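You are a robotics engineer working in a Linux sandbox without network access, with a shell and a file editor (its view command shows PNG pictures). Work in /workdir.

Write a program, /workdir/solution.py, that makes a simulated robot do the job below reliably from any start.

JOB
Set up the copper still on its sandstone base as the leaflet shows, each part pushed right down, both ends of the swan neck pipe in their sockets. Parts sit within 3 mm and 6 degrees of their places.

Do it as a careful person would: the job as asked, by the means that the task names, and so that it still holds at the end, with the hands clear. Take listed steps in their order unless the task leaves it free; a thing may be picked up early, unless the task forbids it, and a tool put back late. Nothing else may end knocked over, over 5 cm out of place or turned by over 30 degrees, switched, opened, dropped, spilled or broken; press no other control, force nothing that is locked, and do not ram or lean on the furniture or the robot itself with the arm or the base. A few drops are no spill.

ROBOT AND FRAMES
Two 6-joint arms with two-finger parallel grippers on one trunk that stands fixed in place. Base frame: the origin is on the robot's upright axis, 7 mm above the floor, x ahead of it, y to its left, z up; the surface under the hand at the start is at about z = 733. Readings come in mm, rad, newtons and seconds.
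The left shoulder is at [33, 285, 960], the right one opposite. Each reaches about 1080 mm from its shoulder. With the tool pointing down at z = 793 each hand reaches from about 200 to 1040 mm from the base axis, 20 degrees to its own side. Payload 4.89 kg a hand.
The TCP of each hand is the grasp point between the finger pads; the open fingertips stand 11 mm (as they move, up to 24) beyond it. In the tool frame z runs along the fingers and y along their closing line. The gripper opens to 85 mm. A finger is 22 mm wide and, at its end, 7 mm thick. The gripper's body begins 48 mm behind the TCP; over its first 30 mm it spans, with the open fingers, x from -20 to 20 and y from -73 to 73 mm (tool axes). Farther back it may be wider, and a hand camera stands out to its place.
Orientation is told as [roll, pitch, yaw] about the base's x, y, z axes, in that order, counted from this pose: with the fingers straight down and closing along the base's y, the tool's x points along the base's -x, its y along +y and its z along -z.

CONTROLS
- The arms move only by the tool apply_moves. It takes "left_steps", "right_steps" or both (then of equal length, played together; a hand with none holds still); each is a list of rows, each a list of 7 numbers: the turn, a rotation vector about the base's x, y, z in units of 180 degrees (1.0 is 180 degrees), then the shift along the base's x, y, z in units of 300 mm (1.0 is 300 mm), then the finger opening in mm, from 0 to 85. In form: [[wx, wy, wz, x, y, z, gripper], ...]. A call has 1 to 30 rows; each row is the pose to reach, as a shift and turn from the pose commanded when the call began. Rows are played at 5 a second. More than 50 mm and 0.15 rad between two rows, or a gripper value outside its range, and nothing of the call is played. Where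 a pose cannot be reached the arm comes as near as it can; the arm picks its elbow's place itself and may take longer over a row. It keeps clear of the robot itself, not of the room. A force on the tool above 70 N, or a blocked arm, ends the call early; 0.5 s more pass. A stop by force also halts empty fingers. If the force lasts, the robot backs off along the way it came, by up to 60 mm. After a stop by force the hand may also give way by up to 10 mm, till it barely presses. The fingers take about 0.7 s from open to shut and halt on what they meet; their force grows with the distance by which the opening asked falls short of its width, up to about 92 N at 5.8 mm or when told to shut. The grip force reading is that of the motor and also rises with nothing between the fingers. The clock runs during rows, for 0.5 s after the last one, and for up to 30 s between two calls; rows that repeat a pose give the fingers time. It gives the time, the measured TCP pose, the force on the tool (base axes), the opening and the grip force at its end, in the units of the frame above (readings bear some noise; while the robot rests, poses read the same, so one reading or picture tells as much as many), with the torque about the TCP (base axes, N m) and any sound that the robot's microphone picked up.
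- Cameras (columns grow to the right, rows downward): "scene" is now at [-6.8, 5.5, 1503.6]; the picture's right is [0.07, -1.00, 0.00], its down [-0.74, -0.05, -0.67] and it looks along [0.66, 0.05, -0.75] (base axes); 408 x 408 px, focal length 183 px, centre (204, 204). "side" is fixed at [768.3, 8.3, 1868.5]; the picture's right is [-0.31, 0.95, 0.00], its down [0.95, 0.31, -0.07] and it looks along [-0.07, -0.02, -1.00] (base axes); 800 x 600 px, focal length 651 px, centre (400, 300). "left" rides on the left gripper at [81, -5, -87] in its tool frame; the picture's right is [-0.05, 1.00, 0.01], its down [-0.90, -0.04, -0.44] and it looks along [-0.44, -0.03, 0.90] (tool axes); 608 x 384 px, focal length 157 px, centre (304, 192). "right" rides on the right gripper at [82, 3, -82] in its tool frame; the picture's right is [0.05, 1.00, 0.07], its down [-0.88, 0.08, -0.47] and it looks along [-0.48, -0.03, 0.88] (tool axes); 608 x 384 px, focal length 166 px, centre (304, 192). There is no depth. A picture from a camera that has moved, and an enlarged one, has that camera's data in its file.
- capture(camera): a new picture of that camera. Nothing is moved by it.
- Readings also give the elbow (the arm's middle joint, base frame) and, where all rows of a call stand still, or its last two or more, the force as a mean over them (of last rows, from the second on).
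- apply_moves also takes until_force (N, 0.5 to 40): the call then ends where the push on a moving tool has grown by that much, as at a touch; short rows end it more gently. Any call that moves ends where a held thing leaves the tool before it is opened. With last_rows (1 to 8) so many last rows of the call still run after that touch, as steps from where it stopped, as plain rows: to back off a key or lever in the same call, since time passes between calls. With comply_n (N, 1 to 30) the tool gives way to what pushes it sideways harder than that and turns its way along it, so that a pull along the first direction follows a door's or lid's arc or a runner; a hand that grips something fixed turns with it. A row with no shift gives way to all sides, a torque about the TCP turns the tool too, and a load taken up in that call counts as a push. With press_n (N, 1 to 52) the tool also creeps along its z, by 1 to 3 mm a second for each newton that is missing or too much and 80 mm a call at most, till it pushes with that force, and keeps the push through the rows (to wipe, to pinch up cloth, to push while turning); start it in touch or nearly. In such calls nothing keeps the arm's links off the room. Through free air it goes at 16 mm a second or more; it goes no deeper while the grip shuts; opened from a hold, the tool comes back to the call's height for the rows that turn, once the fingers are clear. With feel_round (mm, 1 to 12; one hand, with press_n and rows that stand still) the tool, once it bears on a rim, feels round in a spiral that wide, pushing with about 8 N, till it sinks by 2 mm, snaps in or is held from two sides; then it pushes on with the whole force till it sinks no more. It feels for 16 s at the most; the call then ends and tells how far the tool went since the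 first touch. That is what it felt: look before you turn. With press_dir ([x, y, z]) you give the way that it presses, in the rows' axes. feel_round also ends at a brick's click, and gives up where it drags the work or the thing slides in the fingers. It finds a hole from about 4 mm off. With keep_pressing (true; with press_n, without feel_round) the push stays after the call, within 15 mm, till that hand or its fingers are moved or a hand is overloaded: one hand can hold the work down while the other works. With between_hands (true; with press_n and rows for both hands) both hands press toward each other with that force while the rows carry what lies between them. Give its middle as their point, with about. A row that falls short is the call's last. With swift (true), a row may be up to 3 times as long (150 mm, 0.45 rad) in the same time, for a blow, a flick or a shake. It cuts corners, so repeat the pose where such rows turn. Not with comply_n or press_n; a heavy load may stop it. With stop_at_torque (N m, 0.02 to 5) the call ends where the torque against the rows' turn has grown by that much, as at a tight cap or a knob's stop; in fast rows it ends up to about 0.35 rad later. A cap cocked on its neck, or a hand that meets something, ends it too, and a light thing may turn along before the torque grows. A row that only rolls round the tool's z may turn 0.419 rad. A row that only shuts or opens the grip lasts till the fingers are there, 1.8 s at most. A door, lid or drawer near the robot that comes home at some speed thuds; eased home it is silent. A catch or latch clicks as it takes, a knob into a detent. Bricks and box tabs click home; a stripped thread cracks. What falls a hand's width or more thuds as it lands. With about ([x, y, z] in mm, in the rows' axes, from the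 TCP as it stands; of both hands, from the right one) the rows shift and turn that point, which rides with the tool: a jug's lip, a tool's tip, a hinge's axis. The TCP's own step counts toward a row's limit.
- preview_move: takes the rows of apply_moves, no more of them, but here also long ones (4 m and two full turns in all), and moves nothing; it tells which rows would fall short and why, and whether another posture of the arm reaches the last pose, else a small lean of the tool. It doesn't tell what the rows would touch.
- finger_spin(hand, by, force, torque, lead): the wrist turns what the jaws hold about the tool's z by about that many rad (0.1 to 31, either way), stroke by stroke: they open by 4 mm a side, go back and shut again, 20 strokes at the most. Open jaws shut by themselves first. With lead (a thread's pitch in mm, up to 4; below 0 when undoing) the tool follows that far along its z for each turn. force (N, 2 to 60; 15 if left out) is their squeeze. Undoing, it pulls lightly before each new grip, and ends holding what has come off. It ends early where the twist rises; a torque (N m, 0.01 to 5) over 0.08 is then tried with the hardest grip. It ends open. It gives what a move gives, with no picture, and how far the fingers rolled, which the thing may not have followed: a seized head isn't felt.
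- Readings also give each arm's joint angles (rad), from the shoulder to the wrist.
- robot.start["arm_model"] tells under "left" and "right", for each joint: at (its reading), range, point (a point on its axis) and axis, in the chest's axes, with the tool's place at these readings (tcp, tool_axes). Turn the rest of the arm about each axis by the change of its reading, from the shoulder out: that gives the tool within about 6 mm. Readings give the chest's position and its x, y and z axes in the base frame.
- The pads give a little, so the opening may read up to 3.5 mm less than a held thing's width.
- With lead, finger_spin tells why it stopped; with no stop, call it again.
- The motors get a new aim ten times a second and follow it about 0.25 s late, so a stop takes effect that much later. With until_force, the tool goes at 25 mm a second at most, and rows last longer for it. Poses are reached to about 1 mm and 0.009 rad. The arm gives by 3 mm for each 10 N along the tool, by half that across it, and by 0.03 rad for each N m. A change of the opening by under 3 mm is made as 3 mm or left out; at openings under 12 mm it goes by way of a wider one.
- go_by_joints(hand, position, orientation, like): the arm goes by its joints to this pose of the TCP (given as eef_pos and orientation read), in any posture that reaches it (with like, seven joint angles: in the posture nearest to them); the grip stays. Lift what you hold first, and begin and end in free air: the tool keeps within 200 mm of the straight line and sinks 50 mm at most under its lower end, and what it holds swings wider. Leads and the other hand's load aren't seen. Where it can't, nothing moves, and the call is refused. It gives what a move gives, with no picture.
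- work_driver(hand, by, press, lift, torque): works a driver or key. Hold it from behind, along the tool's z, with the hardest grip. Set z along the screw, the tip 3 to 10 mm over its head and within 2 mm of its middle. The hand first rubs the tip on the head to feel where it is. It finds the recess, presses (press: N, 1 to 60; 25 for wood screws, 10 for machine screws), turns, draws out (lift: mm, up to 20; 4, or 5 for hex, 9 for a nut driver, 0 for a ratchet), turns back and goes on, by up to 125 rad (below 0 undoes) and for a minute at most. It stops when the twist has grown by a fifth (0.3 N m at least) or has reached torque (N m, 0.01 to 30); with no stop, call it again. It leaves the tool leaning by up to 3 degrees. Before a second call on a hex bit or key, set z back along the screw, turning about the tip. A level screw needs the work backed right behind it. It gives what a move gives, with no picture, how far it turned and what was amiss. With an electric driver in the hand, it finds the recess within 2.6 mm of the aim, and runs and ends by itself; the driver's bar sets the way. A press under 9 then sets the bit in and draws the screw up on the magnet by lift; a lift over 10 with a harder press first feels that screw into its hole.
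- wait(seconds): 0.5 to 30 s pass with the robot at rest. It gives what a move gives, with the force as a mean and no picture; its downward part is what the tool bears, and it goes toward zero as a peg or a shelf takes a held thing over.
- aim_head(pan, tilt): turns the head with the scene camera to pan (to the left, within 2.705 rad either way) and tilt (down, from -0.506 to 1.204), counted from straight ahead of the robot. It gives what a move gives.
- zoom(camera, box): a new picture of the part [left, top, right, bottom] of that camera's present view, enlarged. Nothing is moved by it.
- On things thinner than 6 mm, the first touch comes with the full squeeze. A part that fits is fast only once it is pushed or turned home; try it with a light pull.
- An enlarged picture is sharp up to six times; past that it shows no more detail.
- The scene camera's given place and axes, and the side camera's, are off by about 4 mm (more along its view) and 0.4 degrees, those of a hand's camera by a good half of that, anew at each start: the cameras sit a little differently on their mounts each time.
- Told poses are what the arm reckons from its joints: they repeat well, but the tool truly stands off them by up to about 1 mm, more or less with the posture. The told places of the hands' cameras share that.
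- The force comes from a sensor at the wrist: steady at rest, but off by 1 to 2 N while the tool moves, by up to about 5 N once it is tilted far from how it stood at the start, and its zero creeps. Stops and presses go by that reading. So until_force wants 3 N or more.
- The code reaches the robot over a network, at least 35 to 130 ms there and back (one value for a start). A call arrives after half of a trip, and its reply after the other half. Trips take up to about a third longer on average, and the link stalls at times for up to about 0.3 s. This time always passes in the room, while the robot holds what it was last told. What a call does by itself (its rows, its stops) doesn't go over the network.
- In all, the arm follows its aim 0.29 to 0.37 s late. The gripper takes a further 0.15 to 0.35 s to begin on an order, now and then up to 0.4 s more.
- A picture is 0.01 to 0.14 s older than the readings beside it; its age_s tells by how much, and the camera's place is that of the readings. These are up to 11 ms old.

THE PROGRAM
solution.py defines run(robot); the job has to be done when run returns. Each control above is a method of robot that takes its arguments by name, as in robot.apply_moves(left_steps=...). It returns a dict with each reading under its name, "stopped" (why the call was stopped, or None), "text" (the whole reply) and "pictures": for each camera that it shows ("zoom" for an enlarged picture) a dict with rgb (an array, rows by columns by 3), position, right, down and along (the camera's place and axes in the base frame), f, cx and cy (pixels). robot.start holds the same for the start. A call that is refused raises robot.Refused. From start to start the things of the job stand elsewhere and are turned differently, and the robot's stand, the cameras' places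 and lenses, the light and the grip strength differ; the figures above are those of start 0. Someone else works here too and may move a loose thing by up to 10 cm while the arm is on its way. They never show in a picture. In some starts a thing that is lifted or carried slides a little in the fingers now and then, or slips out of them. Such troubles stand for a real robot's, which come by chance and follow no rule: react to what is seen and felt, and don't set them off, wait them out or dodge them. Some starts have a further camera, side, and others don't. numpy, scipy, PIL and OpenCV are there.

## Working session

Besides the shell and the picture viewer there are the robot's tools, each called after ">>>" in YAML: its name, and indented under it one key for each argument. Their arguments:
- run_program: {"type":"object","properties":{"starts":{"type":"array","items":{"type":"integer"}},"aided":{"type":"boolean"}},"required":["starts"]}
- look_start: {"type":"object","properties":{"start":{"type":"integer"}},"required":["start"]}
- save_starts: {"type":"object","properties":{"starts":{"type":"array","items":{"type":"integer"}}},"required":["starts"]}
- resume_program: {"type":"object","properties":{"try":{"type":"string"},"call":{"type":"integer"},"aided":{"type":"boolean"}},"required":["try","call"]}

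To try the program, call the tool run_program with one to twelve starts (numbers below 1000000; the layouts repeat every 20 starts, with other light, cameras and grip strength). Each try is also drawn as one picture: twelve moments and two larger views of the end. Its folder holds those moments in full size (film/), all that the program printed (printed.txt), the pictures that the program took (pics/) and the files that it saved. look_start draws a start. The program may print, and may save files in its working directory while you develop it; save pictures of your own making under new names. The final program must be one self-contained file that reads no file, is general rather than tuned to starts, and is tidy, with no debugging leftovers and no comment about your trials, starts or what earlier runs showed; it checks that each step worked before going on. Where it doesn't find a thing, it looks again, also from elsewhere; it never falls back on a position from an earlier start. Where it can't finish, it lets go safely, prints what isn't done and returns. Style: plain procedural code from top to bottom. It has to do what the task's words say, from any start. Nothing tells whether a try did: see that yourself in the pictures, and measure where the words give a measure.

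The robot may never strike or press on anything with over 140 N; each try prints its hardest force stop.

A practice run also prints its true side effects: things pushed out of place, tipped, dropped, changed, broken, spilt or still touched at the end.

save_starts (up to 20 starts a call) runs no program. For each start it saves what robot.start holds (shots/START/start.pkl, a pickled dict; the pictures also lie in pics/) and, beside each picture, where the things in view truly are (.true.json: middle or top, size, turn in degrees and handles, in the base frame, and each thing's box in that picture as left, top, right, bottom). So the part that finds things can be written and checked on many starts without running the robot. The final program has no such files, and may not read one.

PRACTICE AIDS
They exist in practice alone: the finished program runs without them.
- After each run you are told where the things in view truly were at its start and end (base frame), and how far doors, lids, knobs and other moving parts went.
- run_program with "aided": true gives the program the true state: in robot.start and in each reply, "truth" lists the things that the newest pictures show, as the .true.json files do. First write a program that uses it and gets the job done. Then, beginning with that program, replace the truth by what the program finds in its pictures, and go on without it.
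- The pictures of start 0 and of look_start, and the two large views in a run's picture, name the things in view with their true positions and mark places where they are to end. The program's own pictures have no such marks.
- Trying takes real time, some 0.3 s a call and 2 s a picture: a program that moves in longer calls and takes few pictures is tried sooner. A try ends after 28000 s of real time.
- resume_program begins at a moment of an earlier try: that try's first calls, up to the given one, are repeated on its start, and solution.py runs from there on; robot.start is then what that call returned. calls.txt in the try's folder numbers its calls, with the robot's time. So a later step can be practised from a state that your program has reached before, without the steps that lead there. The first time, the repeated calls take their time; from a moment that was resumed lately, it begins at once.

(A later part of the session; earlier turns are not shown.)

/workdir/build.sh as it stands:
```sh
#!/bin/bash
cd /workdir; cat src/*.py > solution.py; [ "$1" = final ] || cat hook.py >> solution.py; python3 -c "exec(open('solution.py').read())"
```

```bash
cd /workdir && rm -rf src_v8 && cp -r src src_v8 && ./build.sh && awk 'length>120{print FILENAME": "FNR": "length}' src/*.py
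```

```text
(no output)
```

>>> run_program:
  starts: [308,310,311,312,313,314,315,316,317,318,319]
  aided: true

```text
start 308: the program ran to its end; ended at 359 s after 225 calls; force stops 0; side effects: none; picture: runs/051_start308/film.png
truly, at the start (base frame, mm): sandstone still base middle [605.0, -94.0, 792.0], turned 174.0 degrees; brass spirit burner middle [513.0, -445.0, 751.0], turned -179.0 degrees; iron stove drum middle [861.0, -179.0, 759.0], turned -37.0 degrees; copper still pot middle [549.0, 95.0, 769.0], turned 43.0 degrees; brass herb column middle [685.0, 98.0, 751.0], turned -114.0 degrees; copper onion dome middle [566.0, 220.0, 760.0], turned -179.0 degrees; blue scent flask middle [890.0, 233.0, 762.0], turned -138.0 degrees; iron ring bracket middle [514.0, -290.0, 743.0], turned -150.0 degrees; copper cooler drum middle [698.0, -265.0, 776.0], turned -112.0 degrees; copper swan neck pipe middle [851.0, -377.0, 795.0], turned -137.0 degrees; pipe holder middle [851.0, -377.0, 771.0], turned -137.0 degrees; bag of rose petals middle [976.0, -608.0, 750.0], turned -93.0 degrees
truly, at the end (base frame, mm): sandstone still base middle [604.0, -95.0, 792.0], turned 174.0 degrees; brass spirit burner middle [677.0, -101.0, 772.0], turned -146.0 degrees; iron stove drum middle [677.0, -102.0, 780.0], turned -30.0 degrees; copper still pot middle [676.0, -102.0, 841.0], turned 23.0 degrees; brass herb column middle [677.0, -102.0, 891.0], turned -129.0 degrees; copper onion dome middle [676.0, -103.0, 933.0], turned 163.0 degrees; blue scent flask middle [527.0, -86.0, 782.0], turned 175.0 degrees; iron ring bracket middle [525.0, -103.0, 834.0], turned 174.0 degrees; copper cooler drum middle [526.0, -87.0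, 863.0], turned -89.0 degrees; copper swan neck pipe middle [601.0, -94.0, 947.0], turned 173.0 degrees
358.3 pipe The still is set up.
ENDS burn 1.0/0 stov 0.5/0 pot 0.7/0 colu 0.3/0 dome 1.3/0 flas 1.3/0 brac 0.6/2 cool 0.6/2 pipe 0.9/1
cpu 50

start 310: the program ran to its end; ended at 413 s after 261 calls; force stops 0; side effects: none; picture: runs/051_start310/film.png
truly, at the start (base frame, mm): sandstone still base middle [701.0, 122.0, 805.0], turned -69.0 degrees; brass spirit burner middle [751.0, 485.0, 768.0], turned -53.0 degrees; iron stove drum middle [619.0, -273.0, 776.0], turned -173.0 degrees; copper still pot middle [689.0, -158.0, 784.0], turned 119.0 degrees; brass herb column middle [526.0, -250.0, 768.0], turned 92.0 degrees; copper onion dome middle [743.0, 358.0, 777.0], turned 97.0 degrees; blue scent flask middle [484.0, 129.0, 778.0], turned 148.0 degrees; iron ring bracket middle [575.0, -3.0, 761.0], turned -87.0 degrees; copper cooler drum middle [429.0, 293.0, 790.0], turned 128.0 degrees; copper swan neck pipe middle [916.0, -82.0, 808.0], turned -70.0 degrees; leaflet middle [950.0, 262.0, 887.0], turned -81.0 degrees
truly, at the end (base frame, mm): sandstone still base middle [701.0, 122.0, 805.0], turned -69.0 degrees; brass spirit burner middle [677.0, 183.0, 787.0], turned -87.0 degrees; iron stove drum middle [678.0, 183.0, 795.0], turned -62.0 degrees; copper still pot middle [678.0, 183.0, 849.0], turned 142.0 degrees; brass herb column middle [678.0, 183.0, 893.0], turned 144.0 degrees; copper onion dome middle [678.0, 183.0, 931.0], turned 88.0 degrees; blue scent flask middle [727.0, 57.0, 796.0], turned 81.0 degrees; iron ring bracket middle [740.0, 62.0, 842.0], turned -69.0 degrees; copper cooler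 drum middle [726.0, 57.0, 869.0], turned 133.0 degrees; copper swan neck pipe middle [701.0, 119.0, 943.0], turned -70.0 degrees
368.7 pipe Trouble: the pipe sits 2.6 mm off its place.
412.7 pipe The still is set up.
ENDS burn 0.8/0 stov 0.9/0 pot 1.0/0 colu 0.8/0 dome 1.3/0 flas 1.5/0 brac 0.7/2 cool 0.8/2 pipe 1.2/1
cpu 56

start 311: the program ran to its end; ended at 487 s after 284 calls; force stops 0; side effects: none; picture: runs/051_start311/film.png
truly, at the start (base frame, mm): sandstone still base middle [643.0, 31.0, 806.0], turned -79.0 degrees; brass spirit burner middle [469.0, 102.0, 764.0], turned -57.0 degrees; iron stove drum middle [684.0, -239.0, 773.0], turned 34.0 degrees; copper still pot middle [645.0, 400.0, 782.0], turned 88.0 degrees; brass herb column middle [786.0, -116.0, 764.0], turned 23.0 degrees; copper onion dome middle [765.0, 165.0, 774.0], turned 74.0 degrees; blue scent flask middle [393.0, -234.0, 775.0], turned 78.0 degrees; iron ring bracket middle [467.0, -49.0, 756.0], turned 161.0 degrees; copper cooler drum middle [599.0, 257.0, 789.0], turned 60.0 degrees; copper swan neck pipe middle [817.0, -268.0, 809.0], turned -88.0 degrees; pipe holder middle [817.0, -268.0, 784.0], turned -88.0 degrees
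truly, at the end (base frame, mm): sandstone still base middle [643.0, 31.0, 806.0], turned -79.0 degrees; brass spirit burner middle [629.0, 104.0, 786.0], turned -58.0 degrees; iron stove drum middle [630.0, 103.0, 794.0], turned 58.0 degrees; copper still pot middle [630.0, 103.0, 855.0], turned 56.0 degrees; brass herb column middle [630.0, 103.0, 906.0], turned 49.0 degrees; copper onion dome middle [631.0, 103.0, 948.0], turned 71.0 degrees; blue scent flask middle [657.0, -47.0, 796.0], turned 40.0 degrees; iron ring bracket middle [674.0, -43.0, 848.0], turned -79.0 degrees; copper cooler drum middle [657.0, -47.0, 878.0], turned 90.0 degrees; copper swan neck pipe middle [643.0, 27.0, 962.0], turned -81.0 degrees
133.0 pot Trouble: stopped in row 3 (left hand): the held thing left the tool; the co
341.4 cooler Trouble: stopped in row 6 (left hand): the held thing left the tool; the co
486.6 pipe The still is set up.
ENDS burn 1.1/0 stov 0.8/0 pot 0.8/0 colu 0.9/0 dome 1.8/0 flas 0.4/0 brac 0.7/2 cool 0.4/2 pipe 1.3/2
cpu 78

start 312: the program ran to its end; ended at 376 s after 230 calls; force stops 0; side effects: none; picture: runs/051_start312/film.png
truly, at the start (base frame, mm): sandstone still base middle [793.0, -54.0, 800.0], turned -70.0 degrees; brass spirit burner middle [641.0, 162.0, 763.0], turned 129.0 degrees; iron stove drum middle [987.0, -106.0, 771.0], turned -11.0 degrees; copper still pot middle [792.0, 359.0, 779.0], turned -146.0 degrees; brass herb column middle [608.0, -240.0, 763.0], turned -43.0 degrees; copper onion dome middle [876.0, 311.0, 772.0], turned 74.0 degrees; blue scent flask middle [823.0, 198.0, 773.0], turned 124.0 degrees; iron ring bracket middle [769.0, -256.0, 756.0], turned -71.0 degrees; copper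 cooler drum middle [711.0, -332.0, 785.0], turned -116.0 degrees; copper swan neck pipe middle [922.0, -321.0, 803.0], turned -115.0 degrees
truly, at the end (base frame, mm): sandstone still base middle [793.0, -54.0, 800.0], turned -70.0 degrees; brass spirit burner middle [770.0, 8.0, 782.0], turned 102.0 degrees; iron stove drum middle [770.0, 7.0, 790.0], turned 13.0 degrees; copper still pot middle [771.0, 8.0, 844.0], turned 131.0 degrees; brass herb column middle [771.0, 8.0, 889.0], turned -24.0 degrees; copper onion dome middle [772.0, 8.0, 926.0], turned 40.0 degrees; blue scent flask middle [818.0, -120.0, 791.0], turned 75.0 degrees; iron ring bracket middle [832.0, -115.0, 837.0], turned -70.0 degrees; copper cooler drum middle [816.0, -120.0, 864.0], turned -33.0 degrees; copper swan neck pipe middle [793.0, -56.0, 939.0], turned -71.0 degrees
375.9 pipe The still is set up.
ENDS burn 1.2/0 stov 0.6/0 pot 1.4/0 colu 1.5/0 dome 2.1/0 flas 0.9/0 brac 1.0/2 cool 1.3/2 pipe 1.5/1
cpu 45

start 313: the program ran to its end; ended at 367 s after 226 calls; force stops 0; side effects: none; picture: runs/051_start313/film.png
truly, at the start (base frame, mm): sandstone still base middle [605.0, -14.0, 801.0], turned -175.0 degrees; brass spirit burner middle [699.0, 273.0, 761.0], turned 71.0 degrees; iron stove drum middle [843.0, 75.0, 769.0], turned 71.0 degrees; copper still pot middle [621.0, 458.0, 778.0], turned 11.0 degrees; brass herb column middle [731.0, -243.0, 761.0], turned -156.0 degrees; copper onion dome middle [641.0, -358.0, 770.0], turned -45.0 degrees; blue scent flask middle [654.0, -198.0, 771.0], turned 113.0 degrees; iron ring bracket middle [482.0, -172.0, 752.0], turned -103.0 degrees; copper cooler drum middle [789.0, 235.0,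 785.0], turned 0.0 degrees; copper swan neck pipe middle [849.0, -157.0, 804.0], turned -100.0 degrees; pipe holder middle [849.0, -157.0, 780.0], turned -100.0 degrees; bag of rose petals middle [956.0, -500.0, 760.0], turned -72.0 degrees
truly, at the end (base frame, mm): sandstone still base middle [605.0, -14.0, 801.0], turned -175.0 degrees; brass spirit burner middle [676.0, -9.0, 781.0], turned 44.0 degrees; iron stove drum middle [677.0, -9.0, 789.0], turned 69.0 degrees; copper still pot middle [677.0, -9.0, 849.0], turned -28.0 degrees; brass herb column middle [677.0, -9.0, 898.0], turned -135.0 degrees; copper onion dome middle [677.0, -9.0, 939.0], turned -11.0 degrees; blue scent flask middle [529.0, -21.0, 791.0], turned 15.0 degrees; iron ring bracket middle [530.0, -37.0, 842.0], turned -175.0 degrees; copper cooler drum middle [529.0, -19.0, 870.0], turned -27.0 degrees; copper swan neck pipe middle [603.0, -13.0, 952.0], turned -177.0 degrees
366.7 pipe The still is set up.
ENDS burn 0.9/0 stov 1.3/0 pot 1.2/0 colu 1.2/0 dome 1.3/0 flas 0.7/0 brac 0.3/2 cool 1.9/2 pipe 1.6/2
cpu 47

start 314: the program ran to its end; ended at 369 s after 226 calls; force stops 0; side effects: none; picture: runs/051_start314/film.png
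truly, at the start (base frame, mm): sandstone still base middle [745.0, 204.0, 793.0], turned -159.0 degrees; brass spirit burner middle [664.0, -275.0, 757.0], turned 82.0 degrees; iron stove drum middle [772.0, 62.0, 764.0], turned 80.0 degrees; copper still pot middle [857.0, 418.0, 773.0], turned 28.0 degrees; brass herb column middle [556.0, 364.0, 757.0], turned -62.0 degrees; copper onion dome middle [910.0, -77.0, 765.0], turned -158.0 degrees; blue scent flask middle [686.0, 544.0, 766.0], turned 28.0 degrees; iron ring bracket middle [577.0, -14.0, 749.0], turned -29.0 degrees; copper cooler drum middle [966.0, -19.0, 779.0], turned 123.0 degrees; copper swan neck pipe middle [767.0, -122.0, 796.0], turned -60.0 degrees; pipe holder middle [767.0, -122.0, 774.0], turned -60.0 degrees
truly, at the end (base frame, mm): sandstone still base middle [746.0, 204.0, 793.0], turned -159.0 degrees; brass spirit burner middle [807.0, 227.0, 776.0], turned 114.0 degrees; iron stove drum middle [806.0, 227.0, 783.0], turned 90.0 degrees; copper still pot middle [806.0, 227.0, 837.0], turned 20.0 degrees; brass herb column middle [806.0, 227.0, 882.0], turned -73.0 degrees; copper onion dome middle [807.0, 227.0, 919.0], turned -124.0 degrees; blue scent flask middle [680.0, 179.0, 785.0], turned 62.0 degrees; iron ring bracket middle [685.0, 165.0, 831.0], turned -159.0 degrees; copper cooler drum middle [680.0, 179.0, 857.0], turned 153.0 degrees; copper swan neck pipe middle [743.0, 204.0, 932.0], turned -161.0 degrees
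369.3 pipe The still is set up.
ENDS burn 0.6/0 stov 0.8/0 pot 0.9/0 colu 0.8/0 dome 0.5/0 flas 0.7/0 brac 0.9/2 cool 0.8/2 pipe 0.9/2
cpu 46

start 315: the program ran to its end; ended at 430 s after 232 calls; force stops 0; side effects: none; picture: runs/051_start315/film.png
truly, at the start (base frame, mm): sandstone still base middle [563.0, -12.0, 810.0], turned -118.0 degrees; brass spirit burner middle [590.0, -374.0, 768.0], turned 49.0 degrees; iron stove drum middle [865.0, -210.0, 777.0], turned -96.0 degrees; copper still pot middle [689.0, 412.0, 786.0], turned 179.0 degrees; brass herb column middle [612.0, -268.0, 768.0], turned -65.0 degrees; copper onion dome middle [758.0, -18.0, 778.0], turned -114.0 degrees; blue scent flask middle [776.0, 199.0, 779.0], turned -138.0 degrees; iron ring bracket middle [415.0, -209.0, 760.0], turned 71.0 degrees; copper cooler drum middle [518.0, 255.0, 793.0], turned 164.0 degrees; copper swan neck pipe middle [745.0, -187.0, 813.0], turned -104.0 degrees; pipe holder middle [745.0, -187.0, 788.0], turned -104.0 degrees; leaflet middle [999.0, 225.0, 887.0], turned -91.0 degrees
truly, at the end (base frame, mm): sandstone still base middle [559.0, -9.0, 810.0], turned -119.0 degrees; brass spirit burner middle [595.0, 56.0, 790.0], turned 80.0 degrees; iron stove drum middle [595.0, 56.0, 798.0], turned -83.0 degrees; copper still pot middle [594.0, 56.0, 859.0], turned 142.0 degrees; brass herb column middle [593.0, 56.0, 910.0], turned -32.0 degrees; copper onion dome middle [593.0, 55.0, 952.0], turned -82.0 degrees; blue scent flask middle [521.0, -79.0, 800.0], turned -117.0 degrees; iron ring bracket middle [535.0, -87.0, 852.0], turned -119.0 degrees; copper cooler drum middle [520.0, -79.0, 882.0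], turned 134.0 degrees; copper swan neck pipe middle [551.0, -8.0, 966.0], turned -122.0 degrees
429.7 pipe The still is set up.
ENDS burn 0.8/0 stov 0.8/0 pot 0.8/0 colu 1.5/0 dome 1.5/0 flas 1.0/0 brac 0.8/2 cool 0.9/2 pipe 7.2/11
cpu 50

start 316: the program ran to its end; ended at 571 s after 340 calls; force stops 0; side effects: none; picture: runs/051_start316/film.png
truly, at the start (base frame, mm): sandstone still base middle [527.0, 56.0, 805.0], turned -126.0 degrees; brass spirit burner middle [627.0, 413.0, 765.0], turned -162.0 degrees; iron stove drum middle [749.0, 85.0, 773.0], turned -44.0 degrees; copper still pot middle [446.0, 481.0, 782.0], turned 122.0 degrees; brass herb column middle [346.0, 152.0, 765.0], turned -68.0 degrees; copper onion dome middle [477.0, -151.0, 774.0], turned -136.0 degrees; blue scent flask middle [636.0, -121.0, 775.0], turned 132.0 degrees; iron ring bracket middle [343.0, -187.0, 757.0], turned -85.0 degrees; copper cooler drum middle [661.0, -277.0, 789.0], turned 144.0 degrees; copper swan neck pipe middle [748.0, -104.0, 808.0], turned -119.0 degrees; leaflet middle [925.0, 288.0, 878.0], turned -95.0 degrees; pipe holder middle [748.0, -104.0, 784.0], turned -119.0 degrees
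truly, at the end (base frame, mm): sandstone still base middle [527.0, 56.0, 805.0], turned -126.0 degrees; brass spirit burner middle [570.0, 114.0, 785.0], turned 178.0 degrees; iron stove drum middle [569.0, 115.0, 794.0], turned -42.0 degrees; copper still pot middle [569.0, 115.0, 853.0], turned 78.0 degrees; brass herb column middle [569.0, 115.0, 902.0], turned -45.0 degrees; copper onion dome middle [570.0, 114.0, 943.0], turned -91.0 degrees; blue scent flask middle [482.0, -5.0, 796.0], turned 83.0 degrees; iron ring bracket middle [495.0, -15.0, 846.0], turned -126.0 degrees; copper cooler drum middle [482.0, -5.0, 875.0], turned -176.0 degrees; copper swan neck pipe middle [526.0, 56.0, 957.0], turned -127.0 degrees
312.2 pipe Trouble: stopped in row 5 (right hand): the held thing left the tool; the c
338.4 pipe Trouble: the pipe is not between the fingers.
426.1 pipe Trouble: the pipe sits 3.1 mm off its place.
490.8 pipe Trouble: the pipe stops 6 mm short of its seat.
520.1 pipe Trouble: the pipe sits 3.5 mm off its place.
571.1 pipe The still is set up.
ENDS burn 0.5/0 stov 1.4/0 pot 1.2/0 colu 1.2/0 dome 0.5/0 flas 0.7/0 brac 0.1/2 cool 0.5/2 pipe 2.0/1
cpu 90

start 317: the program ran to its end; ended at 337 s after 223 calls; force stops 0; side effects: none; picture: runs/051_start317/film.png
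truly, at the start (base frame, mm): sandstone still base middle [678.0, 109.0, 794.0], turned -117.0 degrees; brass spirit burner middle [479.0, 232.0, 753.0], turned 169.0 degrees; iron stove drum middle [683.0, 487.0, 762.0], turned -98.0 degrees; copper still pot middle [632.0, 356.0, 771.0], turned 37.0 degrees; brass herb column middle [551.0, -195.0, 753.0], turned -69.0 degrees; copper onion dome middle [461.0, 390.0, 763.0], turned -17.0 degrees; blue scent flask middle [474.0, 28.0, 764.0], turned 17.0 degrees; iron ring bracket middle [709.0, -210.0, 745.0], turned -33.0 degrees; copper cooler drum middle [410.0, -81.0, 778.0], turned -11.0 degrees; copper swan neck pipe middle [869.0, -125.0, 797.0], turned -58.0 degrees; pipe holder middle [869.0, -125.0, 773.0], turned -58.0 degrees; leaflet middle [933.0, 241.0, 863.0], turned -89.0 degrees
truly, at the end (base frame, mm): sandstone still base middle [678.0, 109.0, 794.0], turned -117.0 degrees; brass spirit burner middle [712.0, 174.0, 774.0], turned 171.0 degrees; iron stove drum middle [711.0, 174.0, 783.0], turned -124.0 degrees; copper still pot middle [711.0, 174.0, 844.0], turned 25.0 degrees; brass herb column middle [712.0, 175.0, 894.0], turned -29.0 degrees; copper onion dome middle [712.0, 175.0, 936.0], turned -45.0 degrees; blue scent flask middle [643.0, 39.0, 785.0], turned 47.0 degrees; iron ring bracket middle [658.0, 32.0, 837.0], turned -117.0 degrees; copper cooler drum middle [643.0, 39.0, 866.0], turned -11.0 degrees; copper swan neck pipe middle [677.0, 108.0, 950.0], turned -118.0 degrees
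337.2 pipe The still is set up.
ENDS burn 1.1/0 stov 0.7/0 pot 0.8/0 colu 0.9/0 dome 0.9/0 flas 0.2/0 brac 0.5/2 cool 0.2/2 pipe 1.2/2
cpu 46

start 318: the program ran to its end; ended at 355 s after 227 calls; force stops 0; side effects: none; picture: runs/051_start318/film.png
truly, at the start (base frame, mm): sandstone still base middle [614.0, 33.0, 803.0], turned -101.0 degrees; brass spirit burner middle [547.0, 244.0, 764.0], turned 163.0 degrees; iron stove drum middle [484.0, 47.0, 772.0], turned 10.0 degrees; copper still pot middle [538.0, 373.0, 781.0], turned -152.0 degrees; brass herb column middle [697.0, 261.0, 764.0], turned 26.0 degrees; copper onion dome middle [478.0, -254.0, 773.0], turned 91.0 degrees; blue scent flask middle [686.0, -385.0, 774.0], turned -101.0 degrees; iron ring bracket middle [750.0, -292.0, 756.0], turned 168.0 degrees; copper cooler drum middle [422.0, -44.0, 787.0], turned 71.0 degrees; copper swan neck pipe middle [846.0, -201.0, 806.0], turned -63.0 degrees; leaflet middle [903.0, 212.0, 873.0], turned -96.0 degrees; pipe holder middle [846.0, -201.0, 782.0], turned -63.0 degrees
truly, at the end (base frame, mm): sandstone still base middle [614.0, 33.0, 803.0], turned -101.0 degrees; brass spirit burner middle [627.0, 101.0, 784.0], turned 149.0 degrees; iron stove drum middle [627.0, 102.0, 792.0], turned 20.0 degrees; copper still pot middle [627.0, 102.0, 849.0], turned -178.0 degrees; brass herb column middle [628.0, 102.0, 897.0], turned 2.0 degrees; copper onion dome middle [628.0, 101.0, 937.0], turned 125.0 degrees; blue scent flask middle [599.0, -39.0, 794.0], turned -147.0 degrees; iron ring bracket middle [615.0, -43.0, 843.0], turned -101.0 degrees; copper cooler drum middle [599.0, -39.0, 870.0], turned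 70.0 degrees; copper swan neck pipe middle [612.0, 31.0, 950.0], turned -103.0 degrees
354.6 pipe The still is set up.
ENDS burn 0.4/0 stov 1.2/0 pot 1.3/0 colu 1.3/0 dome 0.7/0 flas 1.4/0 brac 0.6/2 cool 1.7/2 pipe 1.4/2
cpu 46

start 319: the program ran to its end; ended at 393 s after 253 calls; force stops 0; side effects: none; picture: runs/051_start319/film.png
truly, at the start (base frame, mm): sandstone still base middle [668.0, -19.0, 806.0], turned -175.0 degrees; brass spirit burner middle [584.0, -320.0, 765.0], turned 159.0 degrees; iron stove drum middle [743.0, 299.0, 774.0], turned -105.0 degrees; copper still pot middle [819.0, 193.0, 783.0], turned 86.0 degrees; brass herb column middle [580.0, -247.0, 765.0], turned 78.0 degrees; copper onion dome middle [731.0, -189.0, 775.0], turned -55.0 degrees; blue scent flask middle [483.0, 133.0, 776.0], turned -126.0 degrees; iron ring bracket middle [496.0, -226.0, 757.0], turned -159.0 degrees; copper cooler drum middle [633.0, 208.0, 790.0], turned 135.0 degrees; copper swan neck pipe middle [863.0, -300.0, 809.0], turned -82.0 degrees; pipe holder middle [863.0, -300.0, 785.0], turned -83.0 degrees
truly, at the end (base frame, mm): sandstone still base middle [668.0, -19.0, 806.0], turned -175.0 degrees; brass spirit burner middle [739.0, -13.0, 786.0], turned 178.0 degrees; iron stove drum middle [740.0, -13.0, 794.0], turned -131.0 degrees; copper still pot middle [740.0, -12.0, 854.0], turned 34.0 degrees; brass herb column middle [740.0, -13.0, 904.0], turned 94.0 degrees; copper onion dome middle [740.0, -13.0, 945.0], turned -6.0 degrees; blue scent flask middle [590.0, -26.0, 796.0], turned -152.0 degrees; iron ring bracket middle [592.0, -42.0, 847.0], turned -175.0 degrees; copper cooler drum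 middle [590.0, -26.0, 876.0], turned 113.0 degrees; copper swan neck pipe middle [665.0, -19.0, 959.0], turned -176.0 degrees
350.5 pipe Trouble: the pipe sits 3.0 mm off its place.
393.4 pipe The still is set up.
ENDS burn 1.2/0 stov 1.1/0 pot 1.1/0 colu 1.0/0 dome 1.3/0 flas 1.2/0 brac 1.1/2 cool 1.5/2 pipe 0.6/1
cpu 59
```

```bash
cd /workdir; ls; awk '/GRIP pipe/{f=1} f' runs/051_start315/trace.txt | grep -v "ease dev\|align_head" | cut -c1-220 | head -120; cat runs/051_start315/printed.txt | tail -30
```

```text
at.py
ba.py
build.sh
cmp.py
col.pkl
col.py
col2.py
dev.py
ends.py
ends.txt
ev.py
ev2.py
ev3.py
ev4.py
ex1.py
ex10.py
ex11.py
ex2.py
ex3.py
ex4.py
ex5.py
ex6.py
ex7.py
ex8.py
ex9.py
exb.sh
hook.py
lg.py
lib0.py
m_base.py
m_parts.py
m_pipe.py
models_dev.py
mont.py
pc.py
pics
pv.py
q.py
q2.py
q3.py
rect.py
runs
shots
solution.py
src
src_v2
src_v3
src_v4
src_v5
src_v6
src_v7
src_v8
start0
sub.py
t1.py
t10.py
t11.py
t12.py
t13.py
t14.py
t15.py
t16.py
t17.py
t18.py
t19.py
t2.py
t20.py
t21.py
t22.py
t23.py
t24.py
t25.py
t26.py
t27.py
t28.py
t29.py
t3.py
t30.py
t31.py
t32.py
t4.py
t5.py
t6.py
t7.py
t8.py
t9.py
tr.py
truths.py
360.7 GRIP pipe right [ 744.7 -187.7  854.9] yaw 76 lean 0
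    58 refind T holder 0.92 [ 0.6  0.3 -0. ] 0.997
    58 refind T base 0.95 [ 1.4 -1.3 -0. ] 0.997
368.6 GRIP pipe right [ 745.3 -187.3  854.9] yaw 76 lean 0
    lower 8 False z 854.8 dev [ 0.3 -0.  -0.1] [0.0, 0.4, 0.0]
    59 look_between_fingers T pipe 0.92 [ 0.   0.6 -0. ] 0.996
    59 <genexpr> pipe 0.91 [-0.  0.  0.] 0.996
    61 check_load T pipe 0.82 [ 5.9 -3.4  0.3] 0.996
    61 check_load pipe 0.87 [-21.6 -32.5  12.6] 0.996
    61 check_load pipe 0.86 [-21.5 -32.3  13.3] 0.996
    61 check_load pipe 0.86 [-2.3  0.1  0.7] 0.996
    61 check_load pipe 0.87 [-2.4  0.1  0.7] 0.996
    load change [ 0.1 -6.8 -0.3] [4.7 0.  0.4] w 16.5
    61 refind T base 0.91 [-0.3  1.2  0. ] 0.999
    bare 0.78
    61 check_seated T dome 0.93 [ 0.1  0.8 -0. ] 1.000
    61 check_seated dome 0.95 [ 1.   0.5 -0.1] 1.000
    SEATED dome True [-1.1  0.8] tilt 0.5
    bare 0.97
    61 check_seated T cooler 0.88 [0.3 0.4 0.1] 1.000
    61 check_seated cooler 0.90 [0.3 1.  0.2] 1.000
    SEATED cooler True [-0.7 -0.8] tilt 1.2
    lower 8 False z 1032.6 dev [ 0.3 -0.1 -0.6] [-0.5, 0.2, -1.7]
    63 check_load T pipe 0.86 [-0.1  0.1  0. ] 0.996
    63 check_load pipe 0.88 [-24.1 -30.4  12.4] 0.996
    63 check_load pipe 0.88 [-17.8 -33.2  12. ] 0.996
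    63 check_load pipe 0.88 [-0.  -0.1 -0. ] 0.996
    63 check_load pipe 0.89 [-0.  -0.1 -0. ] 0.996
    load change [-0.   0.1 -0. ] [-0.  -0.  -0.1] w 16.5
    lower 4 True z 1020.0 dev [0.3 0.2 0. ] [0.0, -0.4, -1.8]
    lower 6 True z 1019.2 dev [0.4 0.1 0. ] [0.2, -0.2, -0.4]
    lower 9 True z 1019.3 dev [0.  0.1 0. ] [0.0, -0.5, -1.2]
412.1 STOP stopped in row 2 (right hand): it sank and bears again, or is held from two side [(array([ 439.8,  559.6, 1119.6]), 68.7, None), (array([ 554.7,   -9.5, 1008. ]), 16.5, 'pipe')]
412.1 EXTRA {'the right tool went since the first touch': [-4.5, 1.1, -10.8]}
    FEEL [ -4.2   1.4 -11.3]
    lower 15 True z 1008.0 dev [0.1 0.1 0. ] [0.2, 0.0, 0.4]
    HIGH pipe -0.6 414.0
    64 refind T base 0.99 [-0.4  0.1 -0. ] 0.999
    CENTRE [4.5 2.8 2. ] [-1.8  3.2  3.2]
    66 check_seated T pipe 0.63 [0.3 0.2 0.5] 1.000
    66 check_seated pipe 0.53 [ 0.1  6.5 -0.3] 1.000
    SEATED pipe True [-0.2 -1.1] tilt 4.8
    67 refind T base 0.98 [-0.2 -1.1 -0. ] 0.999
    bare 0.82
    68 check_seated T dome 0.85 [-3.3  0.4  0.5] 1.000
    68 check_seated dome 0.94 [-1.8  0.4  0.9] 1.000
    SEATED dome True [ 0.3 -1.7] tilt 0.5
    69 refind T base 0.95 [-0.4  0.8  0. ] 0.999
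    bare 0.87
    70 check_seated T cooler 0.87 [-0.6 -1.7  0.6] 1.000
    70 check_seated cooler 0.87 [-0.3 -0.7  0.5] 1.000
    SEATED cooler True [ 0.6 -0.5] tilt 1.3
!! 429.7 The still is set up.
END burner -0.73 0.26 0.32 0 199.0
END stove -0.73 0.26 -0.11 0 36.0
END pot -0.24 -0.62 -0.43 0 261.0
END column 0.24 -1.49 -0.0 0 87.0
END dome 1.11 -1.01 -0.14 0 37.0
END flask 0.45 0.9 -0.22 0 2.0
END bracket 0.67 0.17 -0.37 2 0.0
END cooler 0.94 0.03 -0.08 2 253.0
END pipe 0.19 -7.24 0.05 11 -3.0
429.7 pipe The still is set up.
ENDS burn 0.8/0 stov 0.8/0 pot 0.8/0 colu 1.5/0 dome 1.5/0 flas 1.0/0 brac 0.8/2 cool 0.9/2 pipe 7.2/11
cpu 50
```

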